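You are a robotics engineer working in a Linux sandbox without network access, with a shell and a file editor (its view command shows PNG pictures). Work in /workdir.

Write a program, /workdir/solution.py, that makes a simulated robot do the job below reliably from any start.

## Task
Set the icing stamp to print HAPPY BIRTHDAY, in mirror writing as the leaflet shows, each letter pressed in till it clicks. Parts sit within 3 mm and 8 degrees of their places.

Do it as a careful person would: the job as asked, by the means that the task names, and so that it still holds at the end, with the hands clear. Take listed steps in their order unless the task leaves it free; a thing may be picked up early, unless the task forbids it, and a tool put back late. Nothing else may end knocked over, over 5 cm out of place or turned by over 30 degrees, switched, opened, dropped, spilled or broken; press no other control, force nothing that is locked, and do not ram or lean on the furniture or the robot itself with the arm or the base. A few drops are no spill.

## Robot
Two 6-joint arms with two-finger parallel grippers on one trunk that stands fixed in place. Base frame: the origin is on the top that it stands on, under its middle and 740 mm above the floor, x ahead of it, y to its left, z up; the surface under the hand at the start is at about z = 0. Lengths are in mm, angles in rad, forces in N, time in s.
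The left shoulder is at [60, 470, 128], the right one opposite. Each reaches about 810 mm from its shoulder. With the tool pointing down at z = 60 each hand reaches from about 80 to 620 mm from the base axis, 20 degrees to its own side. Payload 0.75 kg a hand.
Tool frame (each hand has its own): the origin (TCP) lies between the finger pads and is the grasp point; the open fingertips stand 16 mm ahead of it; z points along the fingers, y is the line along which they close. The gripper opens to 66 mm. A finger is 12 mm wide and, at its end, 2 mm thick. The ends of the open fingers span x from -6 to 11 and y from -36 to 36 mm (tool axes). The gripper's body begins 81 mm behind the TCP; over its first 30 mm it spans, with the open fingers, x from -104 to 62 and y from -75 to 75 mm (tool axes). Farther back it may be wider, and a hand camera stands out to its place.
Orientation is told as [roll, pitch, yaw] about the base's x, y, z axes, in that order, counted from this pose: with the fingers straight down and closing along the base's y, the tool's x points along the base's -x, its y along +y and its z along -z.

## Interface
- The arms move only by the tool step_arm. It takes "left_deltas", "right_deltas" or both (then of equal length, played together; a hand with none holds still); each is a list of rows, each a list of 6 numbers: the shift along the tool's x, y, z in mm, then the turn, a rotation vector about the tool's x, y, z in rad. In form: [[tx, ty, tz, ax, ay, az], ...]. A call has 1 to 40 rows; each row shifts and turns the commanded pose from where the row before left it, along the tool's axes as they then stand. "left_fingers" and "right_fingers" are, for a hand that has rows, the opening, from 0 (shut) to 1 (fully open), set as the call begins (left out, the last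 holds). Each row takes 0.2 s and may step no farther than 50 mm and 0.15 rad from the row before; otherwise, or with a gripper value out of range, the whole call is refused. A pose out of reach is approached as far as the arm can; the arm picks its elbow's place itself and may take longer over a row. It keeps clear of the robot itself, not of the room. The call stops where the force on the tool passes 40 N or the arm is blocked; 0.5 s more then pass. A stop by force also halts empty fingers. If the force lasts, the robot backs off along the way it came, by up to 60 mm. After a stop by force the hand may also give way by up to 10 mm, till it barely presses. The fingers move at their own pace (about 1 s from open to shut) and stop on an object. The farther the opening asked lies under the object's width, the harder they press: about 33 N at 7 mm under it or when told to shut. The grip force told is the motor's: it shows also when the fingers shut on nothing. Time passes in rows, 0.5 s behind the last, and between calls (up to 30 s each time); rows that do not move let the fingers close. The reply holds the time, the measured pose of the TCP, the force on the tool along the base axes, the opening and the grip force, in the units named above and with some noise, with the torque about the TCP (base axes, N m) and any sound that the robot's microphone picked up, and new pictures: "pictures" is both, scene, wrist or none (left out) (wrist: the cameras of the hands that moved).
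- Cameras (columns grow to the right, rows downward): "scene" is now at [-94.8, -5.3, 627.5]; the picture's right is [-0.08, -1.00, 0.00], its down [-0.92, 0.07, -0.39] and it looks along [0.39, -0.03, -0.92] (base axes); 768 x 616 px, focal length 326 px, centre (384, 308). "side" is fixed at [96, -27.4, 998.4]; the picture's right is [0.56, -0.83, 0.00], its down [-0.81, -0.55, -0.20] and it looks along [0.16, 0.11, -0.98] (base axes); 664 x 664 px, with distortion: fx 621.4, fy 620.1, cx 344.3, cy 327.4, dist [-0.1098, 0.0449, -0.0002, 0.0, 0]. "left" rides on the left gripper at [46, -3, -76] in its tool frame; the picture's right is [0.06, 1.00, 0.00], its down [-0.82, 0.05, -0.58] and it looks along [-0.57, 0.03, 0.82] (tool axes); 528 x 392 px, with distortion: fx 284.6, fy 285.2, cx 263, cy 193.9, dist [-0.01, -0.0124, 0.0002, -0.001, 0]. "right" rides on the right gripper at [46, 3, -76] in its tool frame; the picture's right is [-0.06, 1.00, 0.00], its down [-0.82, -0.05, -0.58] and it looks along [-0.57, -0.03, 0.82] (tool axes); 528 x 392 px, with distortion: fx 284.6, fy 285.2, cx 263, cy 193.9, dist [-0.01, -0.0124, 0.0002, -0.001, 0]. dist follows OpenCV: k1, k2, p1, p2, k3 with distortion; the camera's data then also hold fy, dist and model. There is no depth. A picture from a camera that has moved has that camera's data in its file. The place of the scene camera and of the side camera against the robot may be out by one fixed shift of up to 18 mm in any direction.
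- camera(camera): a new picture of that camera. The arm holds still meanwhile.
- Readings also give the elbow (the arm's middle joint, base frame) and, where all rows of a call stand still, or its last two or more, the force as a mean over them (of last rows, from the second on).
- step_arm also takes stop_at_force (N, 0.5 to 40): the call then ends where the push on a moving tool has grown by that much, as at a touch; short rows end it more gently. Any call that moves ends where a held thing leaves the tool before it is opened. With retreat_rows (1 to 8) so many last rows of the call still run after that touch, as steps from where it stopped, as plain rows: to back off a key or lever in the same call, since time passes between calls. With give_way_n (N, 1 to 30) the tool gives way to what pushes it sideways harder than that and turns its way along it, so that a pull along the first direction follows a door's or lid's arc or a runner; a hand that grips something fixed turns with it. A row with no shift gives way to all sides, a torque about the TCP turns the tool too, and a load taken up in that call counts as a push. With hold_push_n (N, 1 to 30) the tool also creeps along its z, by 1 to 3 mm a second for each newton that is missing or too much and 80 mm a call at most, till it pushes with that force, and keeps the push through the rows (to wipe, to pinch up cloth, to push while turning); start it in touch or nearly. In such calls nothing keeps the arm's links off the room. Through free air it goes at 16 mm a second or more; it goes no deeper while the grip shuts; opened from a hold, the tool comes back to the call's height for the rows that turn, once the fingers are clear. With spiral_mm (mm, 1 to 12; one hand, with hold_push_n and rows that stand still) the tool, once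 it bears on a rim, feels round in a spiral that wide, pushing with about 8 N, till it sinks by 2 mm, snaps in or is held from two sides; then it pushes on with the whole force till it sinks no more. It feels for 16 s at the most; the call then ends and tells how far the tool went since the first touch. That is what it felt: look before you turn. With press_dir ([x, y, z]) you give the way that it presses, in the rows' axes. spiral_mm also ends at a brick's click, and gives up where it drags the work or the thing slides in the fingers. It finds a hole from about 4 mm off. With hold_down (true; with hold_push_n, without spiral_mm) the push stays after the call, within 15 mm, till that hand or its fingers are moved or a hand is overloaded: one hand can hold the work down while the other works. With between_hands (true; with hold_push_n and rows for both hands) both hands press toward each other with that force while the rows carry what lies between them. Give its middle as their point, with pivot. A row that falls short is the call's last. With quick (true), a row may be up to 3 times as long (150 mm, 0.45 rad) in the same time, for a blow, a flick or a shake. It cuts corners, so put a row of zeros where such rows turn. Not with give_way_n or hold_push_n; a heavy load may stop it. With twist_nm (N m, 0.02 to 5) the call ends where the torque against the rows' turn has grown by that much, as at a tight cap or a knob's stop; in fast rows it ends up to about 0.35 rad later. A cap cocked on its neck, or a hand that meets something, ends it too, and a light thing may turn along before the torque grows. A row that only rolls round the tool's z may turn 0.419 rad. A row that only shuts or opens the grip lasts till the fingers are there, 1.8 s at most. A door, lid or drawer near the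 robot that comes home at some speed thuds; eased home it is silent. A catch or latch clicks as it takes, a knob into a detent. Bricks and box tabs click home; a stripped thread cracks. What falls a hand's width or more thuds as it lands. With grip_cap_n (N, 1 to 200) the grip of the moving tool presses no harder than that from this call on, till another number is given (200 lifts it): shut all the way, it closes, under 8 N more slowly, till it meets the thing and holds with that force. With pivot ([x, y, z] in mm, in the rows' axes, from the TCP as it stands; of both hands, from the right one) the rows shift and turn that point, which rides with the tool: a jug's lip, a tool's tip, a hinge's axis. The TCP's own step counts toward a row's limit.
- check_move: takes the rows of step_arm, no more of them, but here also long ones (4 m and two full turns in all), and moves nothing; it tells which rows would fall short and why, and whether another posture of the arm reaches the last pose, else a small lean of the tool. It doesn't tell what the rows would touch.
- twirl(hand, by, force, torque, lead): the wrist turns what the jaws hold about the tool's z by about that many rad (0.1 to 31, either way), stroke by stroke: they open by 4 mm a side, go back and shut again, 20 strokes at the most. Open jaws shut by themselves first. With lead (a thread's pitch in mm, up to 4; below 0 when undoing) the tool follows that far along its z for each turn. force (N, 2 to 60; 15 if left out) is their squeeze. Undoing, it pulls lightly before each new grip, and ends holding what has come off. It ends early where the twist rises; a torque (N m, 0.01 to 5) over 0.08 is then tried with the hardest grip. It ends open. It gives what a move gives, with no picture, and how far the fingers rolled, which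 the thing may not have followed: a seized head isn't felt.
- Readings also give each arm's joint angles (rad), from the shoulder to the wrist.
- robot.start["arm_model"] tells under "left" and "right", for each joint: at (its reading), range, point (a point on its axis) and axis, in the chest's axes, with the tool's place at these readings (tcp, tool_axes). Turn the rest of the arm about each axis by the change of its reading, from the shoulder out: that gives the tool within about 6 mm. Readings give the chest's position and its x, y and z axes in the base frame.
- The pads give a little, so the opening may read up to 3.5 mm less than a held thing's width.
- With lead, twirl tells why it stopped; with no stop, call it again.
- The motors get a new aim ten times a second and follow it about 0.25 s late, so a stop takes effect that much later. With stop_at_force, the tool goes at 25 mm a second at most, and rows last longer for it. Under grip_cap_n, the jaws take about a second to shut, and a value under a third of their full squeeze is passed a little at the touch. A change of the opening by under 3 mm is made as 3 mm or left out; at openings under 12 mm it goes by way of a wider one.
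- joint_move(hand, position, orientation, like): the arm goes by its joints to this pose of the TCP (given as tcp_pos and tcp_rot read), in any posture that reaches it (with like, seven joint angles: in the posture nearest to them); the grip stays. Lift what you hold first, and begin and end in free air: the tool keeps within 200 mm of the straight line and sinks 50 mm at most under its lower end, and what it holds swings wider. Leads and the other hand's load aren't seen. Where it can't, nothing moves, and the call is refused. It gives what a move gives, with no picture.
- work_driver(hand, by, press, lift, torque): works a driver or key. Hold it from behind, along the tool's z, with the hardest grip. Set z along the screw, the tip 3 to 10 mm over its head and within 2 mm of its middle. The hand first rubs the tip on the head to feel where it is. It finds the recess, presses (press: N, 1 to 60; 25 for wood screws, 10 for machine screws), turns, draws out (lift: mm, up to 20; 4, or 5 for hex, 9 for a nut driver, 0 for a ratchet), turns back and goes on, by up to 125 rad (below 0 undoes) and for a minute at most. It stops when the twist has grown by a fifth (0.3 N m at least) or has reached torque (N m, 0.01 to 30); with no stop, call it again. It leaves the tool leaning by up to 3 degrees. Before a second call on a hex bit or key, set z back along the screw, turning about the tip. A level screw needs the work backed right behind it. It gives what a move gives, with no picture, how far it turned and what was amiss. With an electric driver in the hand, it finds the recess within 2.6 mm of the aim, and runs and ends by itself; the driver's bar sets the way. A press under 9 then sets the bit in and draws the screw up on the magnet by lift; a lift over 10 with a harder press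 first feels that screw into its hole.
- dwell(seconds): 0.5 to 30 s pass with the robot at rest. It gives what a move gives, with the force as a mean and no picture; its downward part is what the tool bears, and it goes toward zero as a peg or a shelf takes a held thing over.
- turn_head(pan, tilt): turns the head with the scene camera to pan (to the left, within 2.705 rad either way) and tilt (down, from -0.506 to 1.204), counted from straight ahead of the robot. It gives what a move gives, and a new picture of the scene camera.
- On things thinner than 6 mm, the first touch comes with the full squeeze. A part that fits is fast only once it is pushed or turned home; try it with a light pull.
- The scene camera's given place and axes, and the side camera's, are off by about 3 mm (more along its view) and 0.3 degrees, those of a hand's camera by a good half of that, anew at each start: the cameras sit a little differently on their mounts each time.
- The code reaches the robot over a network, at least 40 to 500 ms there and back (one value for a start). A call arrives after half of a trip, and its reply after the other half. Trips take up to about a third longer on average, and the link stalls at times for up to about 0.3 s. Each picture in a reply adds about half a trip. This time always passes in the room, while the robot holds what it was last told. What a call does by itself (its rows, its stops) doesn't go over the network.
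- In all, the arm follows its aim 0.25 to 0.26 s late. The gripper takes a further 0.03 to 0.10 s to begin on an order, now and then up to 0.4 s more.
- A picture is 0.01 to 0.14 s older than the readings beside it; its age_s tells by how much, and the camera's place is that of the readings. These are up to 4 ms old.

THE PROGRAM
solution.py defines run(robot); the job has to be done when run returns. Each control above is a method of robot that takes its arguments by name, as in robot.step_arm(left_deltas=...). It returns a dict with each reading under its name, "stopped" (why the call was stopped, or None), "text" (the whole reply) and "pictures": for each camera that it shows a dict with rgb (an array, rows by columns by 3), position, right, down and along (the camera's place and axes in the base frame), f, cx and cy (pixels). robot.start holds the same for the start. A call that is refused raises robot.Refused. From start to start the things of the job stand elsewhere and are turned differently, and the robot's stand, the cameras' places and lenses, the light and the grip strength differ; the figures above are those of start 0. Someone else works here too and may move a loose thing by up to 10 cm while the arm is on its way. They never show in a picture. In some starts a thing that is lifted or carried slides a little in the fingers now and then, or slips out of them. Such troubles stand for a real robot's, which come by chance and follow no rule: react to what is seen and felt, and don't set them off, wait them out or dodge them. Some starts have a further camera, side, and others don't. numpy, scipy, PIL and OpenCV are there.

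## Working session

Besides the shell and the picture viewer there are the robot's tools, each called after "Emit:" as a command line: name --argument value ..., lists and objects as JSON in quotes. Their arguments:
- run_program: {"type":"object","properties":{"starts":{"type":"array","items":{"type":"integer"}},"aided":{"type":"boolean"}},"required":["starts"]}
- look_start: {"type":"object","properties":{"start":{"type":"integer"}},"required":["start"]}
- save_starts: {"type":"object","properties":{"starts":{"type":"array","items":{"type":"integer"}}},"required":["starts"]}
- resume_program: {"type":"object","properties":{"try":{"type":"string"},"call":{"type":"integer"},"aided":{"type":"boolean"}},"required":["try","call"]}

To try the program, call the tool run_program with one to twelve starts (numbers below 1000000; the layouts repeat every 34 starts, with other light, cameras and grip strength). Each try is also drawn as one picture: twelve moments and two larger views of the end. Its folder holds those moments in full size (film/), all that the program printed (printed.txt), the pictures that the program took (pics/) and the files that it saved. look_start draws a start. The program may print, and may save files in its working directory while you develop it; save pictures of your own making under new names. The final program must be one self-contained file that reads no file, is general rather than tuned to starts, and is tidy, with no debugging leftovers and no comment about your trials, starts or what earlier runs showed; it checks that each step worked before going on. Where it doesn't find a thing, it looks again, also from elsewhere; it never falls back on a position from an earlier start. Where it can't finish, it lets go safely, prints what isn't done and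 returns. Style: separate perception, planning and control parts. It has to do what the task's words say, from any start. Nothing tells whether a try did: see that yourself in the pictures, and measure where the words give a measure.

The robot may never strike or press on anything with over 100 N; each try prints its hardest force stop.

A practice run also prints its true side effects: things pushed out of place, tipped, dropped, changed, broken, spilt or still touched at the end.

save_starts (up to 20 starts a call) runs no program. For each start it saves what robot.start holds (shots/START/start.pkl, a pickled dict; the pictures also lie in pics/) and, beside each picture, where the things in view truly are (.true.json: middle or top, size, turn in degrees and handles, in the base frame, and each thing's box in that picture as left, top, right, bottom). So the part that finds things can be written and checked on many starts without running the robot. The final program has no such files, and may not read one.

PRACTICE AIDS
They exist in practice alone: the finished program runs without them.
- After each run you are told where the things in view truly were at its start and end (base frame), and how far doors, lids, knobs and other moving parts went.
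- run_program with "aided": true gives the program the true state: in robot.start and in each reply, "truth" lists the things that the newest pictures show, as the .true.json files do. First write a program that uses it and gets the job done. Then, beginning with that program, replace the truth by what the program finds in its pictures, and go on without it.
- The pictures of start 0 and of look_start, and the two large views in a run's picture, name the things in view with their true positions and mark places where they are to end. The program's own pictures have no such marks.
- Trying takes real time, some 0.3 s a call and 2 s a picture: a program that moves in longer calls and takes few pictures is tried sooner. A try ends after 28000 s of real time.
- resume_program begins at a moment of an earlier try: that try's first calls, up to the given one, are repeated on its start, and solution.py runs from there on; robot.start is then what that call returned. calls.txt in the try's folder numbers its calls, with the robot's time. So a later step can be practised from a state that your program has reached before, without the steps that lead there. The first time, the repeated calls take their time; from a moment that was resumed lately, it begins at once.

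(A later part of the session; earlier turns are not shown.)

```bash
cd /workdir && ls && wc -l src/*.py && cat src/a_head.py src/b_percep.py
```

```text
build.py
c1.py
c2.py
cams0.pkl
crop.py
dev.py
dev_tail.py
e1.py
e2.py
e3.py
e4.py
g1.py
g2.py
g3.py
g4.py
g5.py
g6.py
k1.py
k2.py
kin0.py
lib.py
mont.py
pics
runs
s1.py
s2.py
shots
show.py
sim_plan.py
solution.py
src
start0
t1.py
t10.py
t11.py
t12.py
t13.py
t2.py
t3.py
t4.py
t5.py
t6.py
t7.py
t8.py
t9.py
t9b.py
trace.txt
truths.py
v
  247 src/a_head.py
  493 src/b_percep.py
   36 src/c_calib.py
  413 src/d_plan.py
  134 src/f_arm.py
  300 src/g_job.py
 1623 total
"""Sets an icing stamp to print HAPPY BIRTHDAY.

Loose letter tiles are found in the pictures, stood upright, read, and pressed
into their sockets in the order of the leaflet. The file has four parts:
geometry and models, perception, planning, control.
"""
from dataclasses import dataclass, field
from functools import cached_property
from itertools import islice, product

import cv2
import numpy as np
from scipy.ndimage import median_filter
from scipy.optimize import least_squares
from scipy.spatial.transform import Rotation

# =============================================================================
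# Geometry and models (mm, rad; a pose is a 4 x 4 matrix)
# =============================================================================
X, Y, Z = np.eye(3)
DEG = np.pi / 180


def frame(rotation=np.eye(3), origin=(0, 0, 0)):
    pose = np.eye(4)
    pose[:3, :3], pose[:3, 3] = rotation, origin
    return pose


def inverse(pose):
    return frame(pose[:3, :3].T, -pose[:3, 3] @ pose[:3, :3])


def apply(pose, points):
    return np.asarray(points) @ pose[:3, :3].T + pose[:3, 3]


def shifted(pose, shift):
    return frame(pose[:3, :3], pose[:3, 3] + shift)


def rot_x(angle):
    c, s = np.cos(angle), np.sin(angle)
    return np.array([[1, 0, 0], [0, c, -s], [0, s, c]])


def rot_y(angle):
    c, s = np.cos(angle), np.sin(angle)
    return np.array([[c, 0, s], [0, 1, 0], [-s, 0, c]])


def rot_z(angle):
    c, s = np.cos(angle), np.sin(angle)
    return np.array([[c, -s, 0], [s, c, 0], [0, 0, 1]])


def from_rotvec(vector):
    return cv2.Rodrigues(np.array(vector, float))[0]


def to_rotvec(rotation):
    return Rotation.from_matrix(rotation).as_rotvec()


def difference(pose, reference):
    """Turn and shift that take `reference` to `pose`, along the outer axes."""
    return np.r_[to_rotvec(pose[:3, :3] @ reference[:3, :3].T), pose[:3, 3] - reference[:3, 3]]


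def distance(a, b):
    return float(np.linalg.norm(a[:3, 3] - b[:3, 3]))


def heading(vector):
    return float(np.arctan2(vector[1], vector[0]))


def wrap(angle):
    return (angle + np.pi) % (2 * np.pi) - np.pi


def unit(vectors):
    return vectors / (np.linalg.norm(vectors, axis=-1, keepdims=True) + 1e-9)


# The stamp's frame lies on the table under its middle, y toward the short row.
# Seen from above, the text runs from +x to -x: mirror writing.
ROWS = (("HAPPY", 24.0), ("BIRTHDAY", -24.0))
TEXT = "".join(word for word, _ in ROWS)
SOCKETS = np.array([[((len(word) - 1) / 2 - i) * 23.0, y] for word, y in ROWS for i in range(len(word))])
MOUTH = np.array([9.4, 11.4])
RIM = 33.0
FLOOR = 26.0
STAMP_HALF = np.array([102.0, 46.0])
PLATE_HALF = np.array([98.0, 42.0])
PLATE_THICKNESS = 2.0
WALL = 2.0

# A tile's frame lies in the middle of its body, the letter on +z, its head toward +y.
TILE_HALF = np.array([8.0, 10.0, 10.0])
TILE_ROUND = 0.35
LETTER_HALF = np.array([6.3, 8.6])
LETTER_HEIGHT = 2.4
STROKE_RADIUS = 1.25
BOWL = [(-3.8, 7.3), (0.5, 7.3), (3.5, 6.1), (5, 3.1), (3.5, 0.1), (0.5, -1.1), (-3.8, -1.1)]
STEM = [(-3.8, -7.3), (-3.8, 7.3)]
FONT = {
    "A": [[(-5.2, -7.3), (0, 7.3), (5.2, -7.3)], [(-3.4, -2.5), (3.4, -2.5)]],
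    "B": [STEM, [(-3.8, 7.3), (1, 7.3), (3.4, 6.3), (4.3, 3.8), (3.4, 1.3), (1, 0.3), (-3.8, 0.3)],
          [(1, 0.3), (4, -0.9), (5, -3.5), (4, -6.2), (1, -7.3), (-3.8, -7.3)]],
    "D": [STEM, [(-3.8, 7.3), (-0.2, 7.3), (3.2, 5.8), (5, 1.8), (5, -1.8), (3.2, -5.8), (-0.2, -7.3), (-3.8, -7.3)]],
    "E": [[(4.5, 7.3), (-3.8, 7.3), (-3.8, -7.3), (4.5, -7.3)], [(-3.8, 0), (3, 0)]],
    "H": [[(-4.4, -7.3), (-4.4, 7.3)], [(4.4, -7.3), (4.4, 7.3)], [(-4.4, 0), (4.4, 0)]],
    "I": [[(0, -7.3), (0, 7.3)], [(-2.6, 7.3), (2.6, 7.3)], [(-2.6, -7.3), (2.6, -7.3)]],
    "L": [[(-3.8, 7.3), (-3.8, -7.3), (4.5, -7.3)]],
    "P": [STEM, BOWL],
    "R": [STEM, BOWL, [(0.3, -1.1), (5, -7.3)]],
    "T": [[(0, -7.3), (0, 7.3)], [(-5.2, 7.3), (5.2, 7.3)]],
    "V": [[(-5.2, 7.3), (0, -7.3), (5.2, 7.3)]],
    "Y": [[(-5.2, 7.3), (0, 0), (5.2, 7.3)], [(0, 0), (0, -7.3)]],
}
REVERSIBLE = "HI"
HALF_TURN = frame(rot_z(np.pi))

# Tool frame: the middle of the fingers' ends, and the outline of an open finger.
TIP = np.array([4.0, 0.0, 16.0])
TIP_HALF_WIDTH = 5.1
FULL_OPENING = 66.0
FINGER_OUTLINE = np.array([[12.1, 40.3, 0], [9.1, 32.9, 16], [-1.1, 32.8, 16], [-8.2, 35.0, 0]])
TOOL_DOWN = np.diag([-1.0, 1.0, -1.0])


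class Linkage:
    """Closed-form kinematics of one arm: waist, shoulder, elbow, forearm roll, wrist pitch, wrist roll."""
    UPPER_ARM, CRANK = float(np.hypot(59.55, 300)), float(np.arctan2(59.55, 300))
    FOREARM, HAND = 300.0, 199.8
    FLANGE = np.array([[0.0, 0, 1], [0, 1, 0], [-1, 0, 0]])
    REACH = 597.0
    LOW = np.array([-2.2, -0.8, 0.3, -2.0, 0.25, -2.93])
    HIGH = np.array([2.2, 1.12, 2.95, 2.0, 2.11, 2.93])
    STIFFNESS = np.array([43.0, 265.0, 227.0, 10.0, 37.0, 10.4]) * 1e3

    def __init__(self, side):
        self.shoulder = np.array([60.0, 470.0 if side == "left" else -470.0, 128.0])

    def chain(self, angles):
        """The elbow's and the wrist's places and the tool's pose."""
        waist = rot_z(angles[0])
        elbow = self.shoulder + waist @ rot_y(angles[1] + self.CRANK) @ Z * self.UPPER_ARM
        forearm = waist @ rot_y(angles[1] + angles[2] - np.pi / 2)
        wrist = elbow + forearm[:, 0] * self.FOREARM
        rotation = forearm @ rot_x(angles[3]) @ rot_y(angles[4]) @ rot_x(angles[5]) @ self.FLANGE
        return elbow, wrist, frame(rotation, wrist + rotation[:, 2] * self.HAND)

    def tool(self, angles):
        return self.chain(angles)[2]

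    def crank(self, angles):
        """The corner of the upper arm, which stands out behind the elbow."""
        return self.shoulder + rot_z(angles[0]) @ rot_y(angles[1]) @ Z * 300

    def wrist_from_shoulder(self, pose):
        return pose[:3, 3] - pose[:3, 2] * self.HAND - self.shoulder

    def solve(self, pose):
        """Joint angles for a tool pose, with the elbow up; limits are not heeded."""
        wrist = self.wrist_from_shoulder(pose)
        a, b, span = self.UPPER_ARM, self.FOREARM, np.linalg.norm(wrist)
        at_shoulder = np.arccos(np.clip((a * a + span * span - b * b) / (2 * a * span), -1, 1))
        at_elbow = np.arccos(np.clip((a * a + b * b - span * span) / (2 * a * b), -1, 1))
        waist = heading(wrist)
        shoulder = np.arctan2(np.hypot(*wrist[:2]), wrist[2]) - at_shoulder - self.CRANK
        elbow = np.pi - at_elbow + self.CRANK
        m = (rot_z(waist) @ rot_y(shoulder + elbow - np.pi / 2)).T @ pose[:3, :3] @ self.FLANGE.T
        return np.array([waist, shoulder, elbow, np.arctan2(m[1, 0], -m[2, 0]),
                         np.arccos(np.clip(m[0, 0], -1, 1)), np.arctan2(m[0, 1], m[0, 2])])

    def reaches(self, pose, slack=0.0):
        """Whether a pose lies well inside the arm's reach and its joints' limits."""
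        if np.linalg.norm(self.wrist_from_shoulder(pose)) > self.REACH + 1e-3:
            return False
        angles = self.solve(pose)
        return bool((angles > self.LOW - slack).all() and (angles < self.HIGH + slack).all())

    def give(self, angles, point, force):
        """How far the joints' commands must lead for a point of the tool to push with a force."""
        places = np.array([apply(self.tool(angles + turn), point) for turn in 1e-4 * np.eye(6)])
        return (places - apply(self.tool(angles), point)) / 1e-4 @ force / self.STIFFNESS

    def drawn_in(self, pose):
        """A pose, moved level toward the shoulder as far as it is out of reach."""
        wrist = self.wrist_from_shoulder(pose)
        excess = np.hypot(*wrist[:2]) - np.sqrt(max(self.REACH ** 2 - wrist[2] ** 2, 0))
        return shifted(pose, -max(excess, 0) * unit(wrist * [1, 1, 0]))


def socket_pose(index, lift=0.0):
    """The pose of a tile in its socket, or `lift` higher, in the stamp's frame."""
    return frame(origin=(*SOCKETS[index], FLOOR + TILE_HALF[2] + lift))


def corners(low, high):
    return np.array(list(product(*zip(low, high))), float)


def tile_box(margin=0.0):
    """The lowest and the highest corner of a tile with its letter."""
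    return -TILE_HALF - margin, TILE_HALF + LETTER_HEIGHT * Z + margin


def rest_height(rotation):
    """Height of a tile's middle over the surface that it rests on."""
    return float(abs(rotation[2]) @ TILE_HALF + (LETTER_HEIGHT if rotation[2, 2] < -0.9 else 0))


def levelled(pose, level=0.0):
    """A tile's pose once it has come to rest on the face that is nearest to the bottom."""
    axis = abs(pose[2, :3]).argmax()
    up = pose[:3, axis] * np.sign(pose[2, axis])
    rotation = from_rotvec(unit(np.cross(up, Z)) * np.arccos(min(up[2], 1))) @ pose[:3, :3]
    return frame(rotation, (*pose[:2, 3], level + rest_height(rotation)))


def laid_flat(pose):
    return frame(rot_z(heading(pose[:3, 0])), (*pose[:2, 3], 0))


def is_upright(pose):
    return pose[2, 2] > 0.8


def hand_points(opening):
    """Points on the gripper's surface in the tool frame: the fingers' and the body's."""
    rises = [0, 4, 8, 12, 16, 23, 30, 38, 46, 56, 66, 77]
    known = [0, 16, 46, 56, 88]
    fingers = []
    for rise in rises:
        back, front = np.interp(rise, known, [-1.1, -8.2, -21, -26, -26]), np.interp(rise, known, [9.1, 12.1, 25, 30, 30])
        inner, outer = np.interp(rise, known, [0, 1, 3, 4, 4]), np.interp(rise, known, [2, 8, 21, 23, 24])
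        for x, y, side in product(np.linspace(back, front, 3), (inner, outer), (-1, 1)):
            fingers.append([x, side * (opening / 2 + y), TIP[2] - rise])
    rail = product((-20, 20), np.linspace(-75, 75, 13), (-72, -97))
    camera = product((33, 46, 62), (-12, 0, 12), (-70, -92))
    outline = [(-35, -84), (-50, -84), (-66, -85), (-82, -86), (-100, -87), (-105, -100), (-110, -113), (-100, -140)]
    bracket = [(x, y, z) for x, z in outline for y in np.linspace(-29, 29, 5)]
    return np.array(fingers), np.array([*rail, *camera, *bracket], float)

# =============================================================================
# Perception
# =============================================================================
def sample(image, pixels):
    """Bilinear values of an image at an array of pixels; zero outside of it."""
    shape = pixels.shape[:-1]
    grid = pixels.reshape(-1, shape[-1], 2).astype(np.float32)
    values = cv2.remap(image, grid, None, cv2.INTER_LINEAR, borderMode=cv2.BORDER_CONSTANT, borderValue=0)
    return values.reshape(shape + image.shape[2:])


def blur(image, sigma):
    return cv2.GaussianBlur(image, (0, 0), sigma)


def disc(size):
    return cv2.getStructuringElement(cv2.MORPH_ELLIPSE, (size, size))


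def ground_grid(xs, ys, z):
    """Points of a level plane; rows follow ys and columns xs."""
    x, y = np.meshgrid(xs, ys)
    return np.stack([x, y, np.full(x.shape, float(z))], -1)


def stated_camera_pose(picture):
    u, _, vt = np.linalg.svd(np.column_stack([picture["right"], picture["down"], picture["along"]]))
    return frame(u @ vt, picture["position"])


class View:
    """A picture with its lens, the camera's pose and the colour maps made from it."""

    def __init__(self, picture, pose):
        self.picture, self.pose = picture, pose
        self.rgb = blur(np.asarray(picture["rgb"], np.float32), 0.6)
        self.focal = np.array([picture["f"], picture.get("fy", picture["f"])], float)
        self.centre = np.array([picture["cx"], picture["cy"]], float)
        self.dist = np.array(picture.get("dist", [0] * 5), float)

    def project(self, points):
        local = (np.asarray(points) - self.pose[:3, 3]) @ self.pose[:3, :3]
        depth = np.maximum(local[..., 2], 1e-3)
        x, y = local[..., 0] / depth, local[..., 1] / depth
        r2 = np.minimum(x * x + y * y, 2.5)
        k1, k2, p1, p2, k3 = self.dist
        gain = 1 + r2 * (k1 + r2 * (k2 + r2 * k3))
        bent = [x * gain + 2 * p1 * x * y + p2 * (r2 + 2 * x * x), y * gain + 2 * p2 * x * y + p1 * (r2 + 2 * y * y)]
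        return np.stack(bent, -1) * self.focal + self.centre

    def rays(self, pixels):
        matrix = np.array([[self.focal[0], 0, self.centre[0]], [0, self.focal[1], self.centre[1]], [0, 0, 1]])
        flat = cv2.undistortPoints(np.asarray(pixels, float).reshape(-1, 1, 2), matrix, self.dist)[:, 0]
        return unit(np.c_[flat, np.ones(len(flat))] @ self.pose[:3, :3].T)

    def on_level(self, pixels, z):
        rays = self.rays(pixels)
        return self.pose[:3, 3] + rays * ((z - self.pose[2, 3]) / rays[:, 2])[:, None]

    def without(self, points):
        """This view with the thing that spans these points blacked out."""
        view = View(self.picture, self.pose)
        cv2.fillConvexPoly(view.rgb, cv2.convexHull(np.rint(self.project(points)).astype(np.int32)), (0, 0, 0))
        return view

    def scale_at(self, point):
        """Pixels to the millimetre at a point."""
        return self.focal[0] / max((point - self.pose[:3, 3]) @ self.pose[:3, 2], 1.0)

    def shows(self, points):
        """Which points fall into the picture and are not behind a dark part of the robot."""
        return sample(self.lit, self.project(np.atleast_2d(points))) > 0.5

    @cached_property
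    def white(self):
        return float(np.percentile(self.rgb[::4, ::4].max(2), 95))

    @cached_property
    def redness(self):
        return (self.rgb[..., 0] - self.rgb[..., 1]) / (self.rgb[..., 0] + self.rgb[..., 1] + 30)

    @cached_property
    def lit(self):
        return ((self.rgb.max(2) > 0.36 * self.white) | (self.redness > 0.17)).astype(np.float32)

    @cached_property
    def clear(self):
        return cv2.erode(self.lit, disc(7), borderValue=0)

    @cached_property
    def pink(self):
        return ((self.redness > 0.115) & (self.rgb[..., 2] > 0.92 * self.rgb[..., 1])).astype(np.float32)

    @cached_property
    def tones(self):
        """Brightness and two colour differences, weighted so that equal steps count alike."""
        mix = np.array([[0.33, 0.34, 0.33], [1.1, 0.0, -1.1], [0.4, -0.4, 0.0]], np.float32)
        return cv2.transform(self.rgb, mix) / np.float32(self.white)


# ---- Fitting a model's edges to a picture -----------------------------------
@dataclass
class Edges:
    """Points on a model's edges, with `response(view, pixels)` peaking where a profile crosses such an edge."""
    points: np.ndarray
    tangents: np.ndarray
    response: object

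    def kept(self, which):
        return Edges(self.points[which], self.tangents[which], self.response)

    def shifted(self, shift):
< truncated lines 417-512 >

def best_shift(view, pose, groups, reach):
    """The shift in the picture, up to `reach` pixels, at which the edges respond most, and that response."""
    offsets = np.arange(-reach, reach + 1.0)
    shifts = np.stack(np.meshgrid(offsets, offsets), -1).reshape(-1, 2)
    total, count = np.zeros(len(shifts)), 0
    for edges in groups:
        pixels, normals = edge_pixels(view, pose, edges)
        extent = int(1.42 * reach) + 2
        steps = np.arange(-extent, extent + PROFILE_STEP, PROFILE_STEP)
        value = np.maximum(edges.response(view, pixels[:, None] + steps[:, None] * normals[:, None]), 0)
        index = np.rint((normals @ shifts.T + extent) / PROFILE_STEP).astype(int)
        total += np.take_along_axis(value / (value + 2), index, 1).sum(0)
        count += len(pixels)
    return shifts[total.argmax()], total.max() / count


def slid(view, pose, shift):
    """A pose moved across the line of sight by a shift in pixels."""
    origin = pose[:3, 3]
    ray = view.rays(view.project(origin) + shift)[0]
    return frame(pose[:3, :3], view.pose[:3, 3] + ray * np.linalg.norm(origin - view.pose[:3, 3]))


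# ---- The fingers ------------------------------------------------------------
def fit_fingers(view):
    """Pose of the open fingers in a view whose camera pose is given in the tool frame."""
    one = list(zip(FINGER_OUTLINE[:-1], FINGER_OUTLINE[1:]))
    other = [(b * [1, -1, 1], a * [1, -1, 1]) for a, b in one]
    groups = [line_edges(one + other, 10, step_to_bright, 0.2)]
    start = slid(view, frame(), best_shift(view, frame(), groups, 14)[0])
    return fit_pose(view, start, lambda _: groups, [0.002] * 3 + [4] * 3, (6, 4, 3, 2))


# ---- The stamp --------------------------------------------------------------
ROUND_A_BOX = np.array([[-1, -1], [1, -1], [1, 1], [-1, 1], [-1, -1]])


def stamp_edges(view, stamp, seated):
    """The edges of the plate, the seated tiles and the empty sockets that the camera can see."""
    eye = apply(inverse(stamp), view.pose[:3, 3])
    groups = [tile_edges(view, stamp @ socket_pose(index), count=4).shifted(socket_pose(index)[:3, 3]) for index in seated]
    for index in set(range(len(SOCKETS))) - set(seated):
        mouth = np.c_[SOCKETS[index] + MOUTH * ROUND_A_BOX, [RIM] * 5]
        groups.append(line_edges(list(zip(mouth, mouth[1:])), 5, step_to_rim))
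    for a, b in zip(PLATE_HALF * ROUND_A_BOX, PLATE_HALF * ROUND_A_BOX[1:]):
        z = FLOOR - PLATE_THICKNESS * ((eye[:2] - a) @ (a + b) > 0)
        groups.append(line_edges([[(*a, z), (*b, z)]], int(np.linalg.norm(b - a) / 6), step_from_pink, 0.04))
    covers = [(np.r_[centre - MOUTH - WALL, FLOOR], np.r_[centre + MOUTH + WALL, RIM - 0.1]) for centre in SOCKETS]
    covers += [socket_pose(index)[:3, 3] + np.outer([-1, 1], TILE_HALF - 0.7) for index in seated]
    shown = []
    for edges in groups:
        rays = edges.points - eye
        free = np.min([hits_box(eye, rays, low, high) for low, high in covers], 0) > 1
        shown.append(edges.kept(free & (sample(view.clear, view.project(apply(stamp, edges.points))) > 0.5)))
    return [edges for edges in shown if len(edges.points)]


def stamp_pattern(yaw, seated, eye):
    """The stamp seen from `eye` and laid into the plane of its rims, at one pixel a millimetre.

    The first image has bright rims round dark mouths; the second is the pink area.
    """
    def paint(image, points, value):
        points = points @ rot_z(yaw).T
        flat = eye + (points - eye) * ((RIM - eye[2]) / (points[:, 2] - eye[2]))[:, None]
        outline = cv2.convexHull(np.rint((flat[:, :2] + 120) * 16).astype(np.int32))
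        cv2.fillConvexPoly(image, outline, value, shift=4)

    rims, plate = np.zeros((2, 241, 241), np.float32)
    paint(plate, corners((*(1 - PLATE_HALF), FLOOR), (*(PLATE_HALF - 1), FLOOR)), 1)
    for (margin, value), centre in product(((1.5, 1), (-0.5, -1), (-3.5, 0)), SOCKETS):
        paint(rims, corners((*(centre - MOUTH - margin), RIM), (*(centre + MOUTH + margin), RIM)), value)
    for index in seated:
        tile = apply(socket_pose(index), corners(TILE_HALF * [-1, -1, -0.3], TILE_HALF))
        paint(rims, tile, 0)
        paint(plate, tile, 0)
    return rims, plate


def search_stamp(view, centre, yaws, reach, seated, rises=(0,)):
    """The score (1 is perfect) and the level pose near `centre` at which the stamp's pattern matches best."""
    span = np.arange(-120.0 - reach, 121.0 + reach)
    patterns = [stamp_pattern(yaw, seated, view.pose[:3, 3] - (*centre, 0)) for yaw in yaws]
    best = (-np.inf, None)
    for rise in rises:
        pixels = view.project(ground_grid(centre[0] + span, centre[1] + span, RIM + rise))
        pink, green = sample(view.pink, pixels), np.log(sample(view.rgb, pixels)[..., 1] + 10)
        core = (cv2.erode(pink, np.ones((3, 3))) > 0.9).astype(np.float32)
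        relief = np.clip((green - blur(green * core, 3) / (blur(core, 3) + 1e-3)) / 0.08, -1, 1) * core
        colour = pink - (1 - pink) * sample(view.lit, pixels)
        for yaw, (rims, plate) in zip(yaws, patterns):
            match = cv2.matchTemplate(relief, rims, cv2.TM_CCORR) + 0.6 * cv2.matchTemplate(colour, plate, cv2.TM_CCORR)
            _, peak, _, (column, row) = cv2.minMaxLoc(match / (abs(rims).sum() + 0.6 * plate.sum()))
            if peak > best[0]:
                best = (peak, frame(rot_z(yaw), (centre[0] + column - reach, centre[1] + row - reach, rise)))
    return best


def find_stamp(view, seated):
    """The stamp anywhere on the table, or None."""
    xs, ys = np.arange(-60.0, 640.0, 2), np.arange(-300.0, 640.0, 2)
    pink = sample(view.pink, view.project(ground_grid(xs, ys, RIM))) > 0.5
    count, labels, stats, _ = cv2.connectedComponentsWithStats(pink.astype(np.uint8))
    best = (0.35, None)
    for label in range(1, count):
        if not 4000 < 4 * stats[label, cv2.CC_STAT_AREA] < 30000:
            continue
        rows, columns = np.nonzero(labels == label)
        centre, (long, short), angle = cv2.minAreaRect(np.c_[xs[columns], ys[rows]].astype(np.float32))
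        yaw = angle * DEG + (np.pi / 2 if long < short else 0)
        yaws = [yaw + half + turn * DEG for half in (0, np.pi) for turn in np.arange(-5, 5.1, 1)]
        best = max(best, search_stamp(view, centre, yaws, 20, seated, (-14, 0, 14)), key=lambda found: found[0])
    return best[1]


def fit_stamp(view, guess, spread, radii, seated):
    """Fits the stamp's edges, or gives None; the pose turns about the middle of the rims."""
    groups = [edges.shifted(-RIM * Z) for edges in stamp_edges(view, guess, seated)]
    if not groups:
        return None
    fit = fit_pose(view, guess @ frame(origin=RIM * Z), lambda _: groups, spread, radii)
    fit.pose = fit.pose @ frame(origin=-RIM * Z)
    return fit if fit.matched >= 30 and fit.share > 0.6 else None


# ---- The table as a whole ---------------------------------------------------
def find_leaflets(view):
    """Foot lines (x, lowest y, highest y) of the boards that stand at the back of the table."""
    xs, ys = np.arange(350.0, 620.0, 2), np.arange(-520.0, 620.0, 2)
    tones = np.log(sample(view.rgb, view.project(ground_grid(xs, ys, 0))) + 10)
    steps = tones[:, 8:] - tones[:, :-8]
    rise = np.minimum(steps[..., 0], steps[..., 0] - steps[..., 2])
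    foot = median_filter(rise, (21, 1)) > 0.13
    foot &= np.cumsum(foot, 1) < 8
    count, labels = cv2.connectedComponents(foot.astype(np.uint8))
    lines = []
    for label in range(1, count):
        rows, columns = np.nonzero(labels == label)
        if np.ptp(ys[rows]) > 60:
            lines.append((float(np.median(xs[columns + 4])), ys[rows].min(), ys[rows].max()))
    return lines


def find_tile_spots(view):
    """Middles (x, y) of the small white things on the table."""
    step, level = 1.5, 14.0
    xs, ys = np.arange(-30.0, 680.0, step), np.arange(-290.0, 600.0, step)
    pixels = view.project(ground_grid(xs, ys, level))
    colours = np.log(sample(view.rgb, pixels) + 10)
    letters = cv2.morphologyEx(np.maximum(colours[..., 0] - colours[..., 1], 0), cv2.MORPH_TOPHAT, disc(17))
    pale = blur(cv2.morphologyEx(colours.min(2) + 1.8 * np.maximum(letters - 0.03, 0), cv2.MORPH_CLOSE, disc(5)), 2)
    turns = np.linspace(0, 2 * np.pi, 24, endpoint=False)
    ring = np.c_[np.cos(turns), np.sin(turns)] * 22 / step
    peaks = (pale >= cv2.dilate(pale, np.ones((15, 15)))) & (pale > np.log(0.5 * view.white))
    spots = []
    for row, column in zip(*np.nonzero(peaks)):
        around = np.percentile(sample(pale, ring + [column, row]), 80)
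        if pale[row, column] - around < 0.07:
            continue
        top, left = max(row - 16, 0), max(column - 16, 0)
        patch = pale[top:row + 17, left:column + 17] > (pale[row, column] + around) / 2
        labels = cv2.connectedComponents(patch.astype(np.uint8))[1]
        rows, columns = np.nonzero(labels == labels[row - top, column - left])
        spot = np.array([xs[0], ys[0]]) + step * np.array([left + columns.mean(), top + rows.mean()])
        fits = 60 < len(rows) * step ** 2 < 800 and max(np.ptp(rows), np.ptp(columns)) * step < 40
        if fits and all(np.linalg.norm(spot - other) > 14 for other in spots):
            spots.append(spot)
    return spots


# ---- Tiles ------------------------------------------------------------------
RESTING = [0.7 * DEG, 0.7 * DEG, 6 * DEG, 4, 4, 1.5]


def tile_edges(view, pose, half=TILE_HALF, count=7):
    """The edges of a rounded box that the camera can see."""
    eye = apply(inverse(pose), view.pose[:3, 3])
    core = half - TILE_ROUND
    lines = []
    for along, first, second in ((0, 1, 2), (1, 2, 0), (2, 0, 1)):
        for signs in product((-1, 1), repeat=2):
            normals = np.eye(3)[[first, second]] * np.array(signs)[:, None]
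            middle = normals.sum(0) * core
            facing = normals @ unit(eye - middle)
            if facing.max() < 0.1:
                continue
            outward = unit(normals.sum(0))
            if facing.min() < 0.1:
                outward = unit(np.cross(eye - middle, np.eye(3)[along]))
                outward *= np.sign(outward @ normals[facing.argmin()])
            reach = np.eye(3)[along] * half
            lines.append([middle + TILE_ROUND * outward + side * reach for side in (-1, 1)])
    return line_edges(lines, count, any_step)


def hits_box(eye, rays, low, high):
    """Distance along each ray to a box, infinite where it misses."""
    a, b = (low - eye) / (rays + 1e-9), (high - eye) / (rays + 1e-9)
    enter, leave = np.minimum(a, b).max(-1), np.maximum(a, b).min(-1)
    return np.where(enter < leave, enter, np.inf)


def letter_evidence(view, poses):
    """For each pose of one tile, how well the red in the picture agrees with where its letter would show."""
    centre = poses[0][:3, 3]
    span = np.arange(-21, 21.1, 0.5) * view.scale_at(centre)
    pixels = view.project(centre) + np.stack(np.meshgrid(span, span), -1)
    plain = np.median(sample(view.redness, pixels[34:51, 34:51]).clip(None, 0.06))
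    red = np.clip((sample(view.redness, pixels).ravel() - plain - 0.03) / 0.1, 0, 1)
    rays = view.rays(pixels)
    scores = []
    for pose in poses:
        eye, local = apply(inverse(pose), view.pose[:3, 3]), rays @ pose[:3, :3]
        body = hits_box(eye, local, -TILE_HALF, TILE_HALF)
        low, high = np.r_[-LETTER_HALF, TILE_HALF[2]], np.r_[LETTER_HALF, TILE_HALF[2] + LETTER_HEIGHT]
        shown = hits_box(eye, local, low, high) < body
        near = hits_box(eye, local, low - [1, 1, 0], high + 1) < body + 1
        scores.append(0.25 * (red[near].sum() - 0.2 * max(shown.sum() - 4 * red[near].sum(), 0)))
    return np.array(scores)


def find_resting_tile(view, near, reach=10.0, level=0.0):
    """The body of a tile that rests within `reach` of a point, or None; the side of its letter is left open."""
    pixels = int(np.ceil((reach + 3) * view.scale_at(np.r_[near[:2], level + 10])))
    trials = []
    for rest, yaws in ((rot_y(np.pi / 2), np.arange(0, 90, 6)), (np.eye(3), np.arange(0, 180, 6))):
        guesses = []
        for yaw in yaws * DEG:
            pose = frame(rot_z(yaw) @ rest, (near[0], near[1], level + rest_height(rest)))
            shift, response = best_shift(view, pose, [tile_edges(view, pose, count=5)], pixels)
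            origin = view.on_level(view.project(pose[:3, 3]) + shift, pose[2, 3])[0]
            guesses.append((response, frame(pose[:3, :3], origin)))
        trials += [pose for _, pose in sorted(guesses, key=lambda guess: -guess[0])[:2]]
    fits = [fit_tile(view, pose, [DEG, DEG, 0.2, 9, 9, 1.0], 0) for pose in trials]
    return max(filter(None, fits), key=lambda fit: tile_contrast(view, fit.pose) + 0.5 * fit.share, default=None)


def tile_contrast(view, pose):
    return best_shift(view, pose, [tile_edges(view, pose)], 0)[1]


def fit_tile(view, guess, spread, reach, axes=np.eye(3)):
    """Fits a tile that shows within `reach` millimetres of where it is expected, or gives None."""
    pixels = int(reach * view.scale_at(guess[:3, 3]))
    start = slid(view, guess, best_shift(view, guess, [tile_edges(view, guess)], pixels)[0])
    fit = fit_pose(view, start, lambda pose: [tile_edges(view, pose)], spread, (3, 2.5, 2, 1.5), axes)
    good = fit.share > 0.6 and fit.matched >= 20 and tile_contrast(view, fit.pose) > 0.3
    return fit if good else None


def letter_sides(pose):
    """The four poses in which a tile's body looks the same, with the letter on different faces."""
    return [pose @ frame(rot_x(quarter * np.pi / 2)) for quarter in range(4)]


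def glyph(letter, xs, ys):
    """A mirrored letter as seen from above."""
    points = ground_grid(-xs, ys, 0)[..., :2]
    gap = np.full(points.shape[:2], np.inf)
    for stroke in FONT[letter]:
        for a, b in zip(np.array(stroke[:-1]), np.array(stroke[1:])):
            part = np.clip((points - a) @ (b - a) / ((b - a) @ (b - a)), 0, 1)
            gap = np.minimum(gap, np.linalg.norm(points - a - part[..., None] * (b - a), axis=2))
    return np.clip((STROKE_RADIUS - gap) / 0.9 + 0.6, 0, 1).astype(np.float32)


def read_letter(view, pose):
    """The letter on a tile's face and the tile's pose with its head toward +y, or None if it is not plain."""
    xs, ys = np.arange(-8.5, 8.6, 0.25), np.arange(-10.5, 10.6, 0.25)
    face = ground_grid(xs, ys, TILE_HALF[2] + LETTER_HEIGHT / 2)
    scores = {}
    for turned in (False, True):
        ink = sample(view.redness, view.project(apply(pose @ HALF_TURN if turned else pose, face)))
        for letter in FONT:
            if not (turned and letter in REVERSIBLE):
                match = cv2.matchTemplate(ink, glyph(letter, xs[6:-6], ys[6:-6]), cv2.TM_CCOEFF_NORMED)
                scores[letter, turned] = float(match.max())
    first, second = sorted(scores, key=scores.get, reverse=True)[:2]
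    if scores[first] < 0.7 or scores[first] - scores[second] < 0.03:
        return None
    return first[0], pose @ HALF_TURN if first[1] else pose
```

```bash
cd /workdir && sed -n 88,192p src/b_percep.py && cat src/c_calib.py
```

```text
        return cv2.erode(self.lit, disc(7), borderValue=0)

    @cached_property
    def pink(self):
        return ((self.redness > 0.115) & (self.rgb[..., 2] > 0.92 * self.rgb[..., 1])).astype(np.float32)

    @cached_property
    def tones(self):
        """Brightness and two colour differences, weighted so that equal steps count alike."""
        mix = np.array([[0.33, 0.34, 0.33], [1.1, 0.0, -1.1], [0.4, -0.4, 0.0]], np.float32)
        return cv2.transform(self.rgb, mix) / np.float32(self.white)


# ---- Fitting a model's edges to a picture -----------------------------------
@dataclass
class Edges:
    """Points on a model's edges, with `response(view, pixels)` peaking where a profile crosses such an edge."""
    points: np.ndarray
    tangents: np.ndarray
    response: object

    def kept(self, which):
        return Edges(self.points[which], self.tangents[which], self.response)

    def shifted(self, shift):
        return Edges(self.points + shift, self.tangents, self.response)


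@dataclass
class Fit:
    pose: np.ndarray
    matched: int
    expected: int
    covariance: np.ndarray

    @property
    def share(self):
        return self.matched / max(self.expected, 1)


PROFILE_STEP = 0.5


def slope(profiles):
    return np.gradient(profiles, PROFILE_STEP, axis=1)


def any_step(view, pixels):
    inside = sample(np.ones(view.rgb.shape[:2], np.float32), pixels).min(1, keepdims=True) > 0.99
    return np.linalg.norm(slope(sample(view.tones, pixels)), axis=2) * inside / 0.02


def step_to_bright(view, pixels):
    return slope(sample(view.tones, pixels)[..., 0]) / 0.05


def step_to_rim(view, pixels):
    green = sample(view.rgb, pixels)[..., 1]
    on_plate = sample(view.pink, pixels).min(1, keepdims=True) > 0.5
    return slope(green) / (green.mean(1, keepdims=True) + 10) * on_plate / 0.035


def step_from_pink(view, pixels):
    colours = sample(view.rgb, pixels)
    return -slope(colours @ [1.0, -2.0, 1.0] / (colours.sum(2) + 30)) / 0.025


def edge_pixels(view, pose, edges):
    """Where the edge points fall in the picture, and the normals there (to the right of each tangent)."""
    pixels = view.project(apply(pose, edges.points))
    along = unit(view.project(apply(pose, edges.points + 0.3 * edges.tangents)) - pixels)
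    return pixels, np.c_[-along[:, 1], along[:, 0]]


def snap(view, pose, edges, radius):
    """The nearest strong edge across each model point: its pixel, the normal and a weight."""
    pixels, normals = edge_pixels(view, pose, edges)
    offsets = np.arange(-radius - PROFILE_STEP, radius + 1.5 * PROFILE_STEP, PROFILE_STEP)
    value = edges.response(view, pixels[:, None] + offsets[:, None] * normals[:, None])
    left, middle, right = value[:, :-2], value[:, 1:-1], value[:, 2:]
    peaks = np.where((middle >= left) & (middle > right) & (middle > 0.6), middle, 0)
    merit = peaks / (peaks + 2) * np.exp(-0.5 * (offsets[1:-1] / radius) ** 2)
    best = (np.arange(len(pixels)), merit.argmax(1))
    curve = np.minimum(left[best] - 2 * middle[best] + right[best], -1e-6)
    fine = np.clip(0.5 * (left[best] - right[best]) / curve, -0.5, 0.5)
    found = pixels + (offsets[1:-1][best[1]] + fine * PROFILE_STEP)[:, None] * normals
    return found, normals, peaks[best] / (peaks[best] + 1)


def fit_pose(view, start, model, spread, radii, axes=np.eye(3)):
    """Moves a pose till the edges of `model(pose)` lie on the picture's.

    `spread` is how far the pose may be from `start`: three turns and three shifts along `axes`.
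    """
    both = np.kron(np.eye(2), axes)
    pose, prior = start, both @ np.diag(np.asarray(spread, float) ** -2) @ both.T
    for radius in radii:
        groups = model(pose)
        points = np.vstack([edges.points for edges in groups])
        found, normals, trust = map(np.concatenate, zip(*(snap(view, pose, edges, radius) for edges in groups)))
        for _ in range(3):
            world = apply(pose, points)
            pixels = view.project(world)
            miss = ((found - pixels) * normals).sum(1)
            pull = np.stack([((view.project(world + 0.01 * axis) - pixels) * normals).sum(1) * 100
# ---- The arms' own errors ---------------------------------------------------
class Calibration:
    """The constant errors of one arm's joint readings, learnt from its pictures of the stamp."""
    JOINT_SPREAD = 3 * DEG
    PICTURE_SPREAD = np.array([0.7 * DEG, 0.7 * DEG, 0.25 * DEG, 0.5, 0.5, 0.7])

    def __init__(self, linkage):
        self.linkage = linkage
        self.offsets = np.zeros(6)
        self.sights = []

    def tool(self, angles):
        return self.linkage.tool(angles + self.offsets)

    def add(self, angles, fit):
        seen = inverse(self.tool(angles)) @ fit.pose @ frame(origin=RIM * Z)
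        covariance = fit.covariance + np.diag(self.PICTURE_SPREAD ** 2)
        self.sights.append((angles, seen, np.linalg.inv(np.linalg.cholesky(covariance))))

    def solve(self, stamp, spread):
        """Updates the offsets and returns the stamp's pose, known beforehand within `spread` (x, y, yaw)."""
        def placed(change):
            return frame(rot_z(change[2]) @ stamp[:3, :3], stamp[:3, 3] + [*change[:2], 0])

        def residuals(unknown):
            rims = placed(unknown[6:]) @ frame(origin=RIM * Z)
            misses = [weight @ difference(self.linkage.tool(angles + unknown[:6]) @ seen, rims)
                      for angles, seen, weight in self.sights]
            return np.concatenate([*misses, unknown[:6] / self.JOINT_SPREAD, unknown[6:] / spread])

        result = least_squares(residuals, np.r_[self.offsets, 0, 0, 0], loss="soft_l1", f_scale=2,
                               x_scale=[0.01] * 6 + [3, 3, 0.01])
        self.offsets = result.x[:6]
        return placed(result.x[6:])
```

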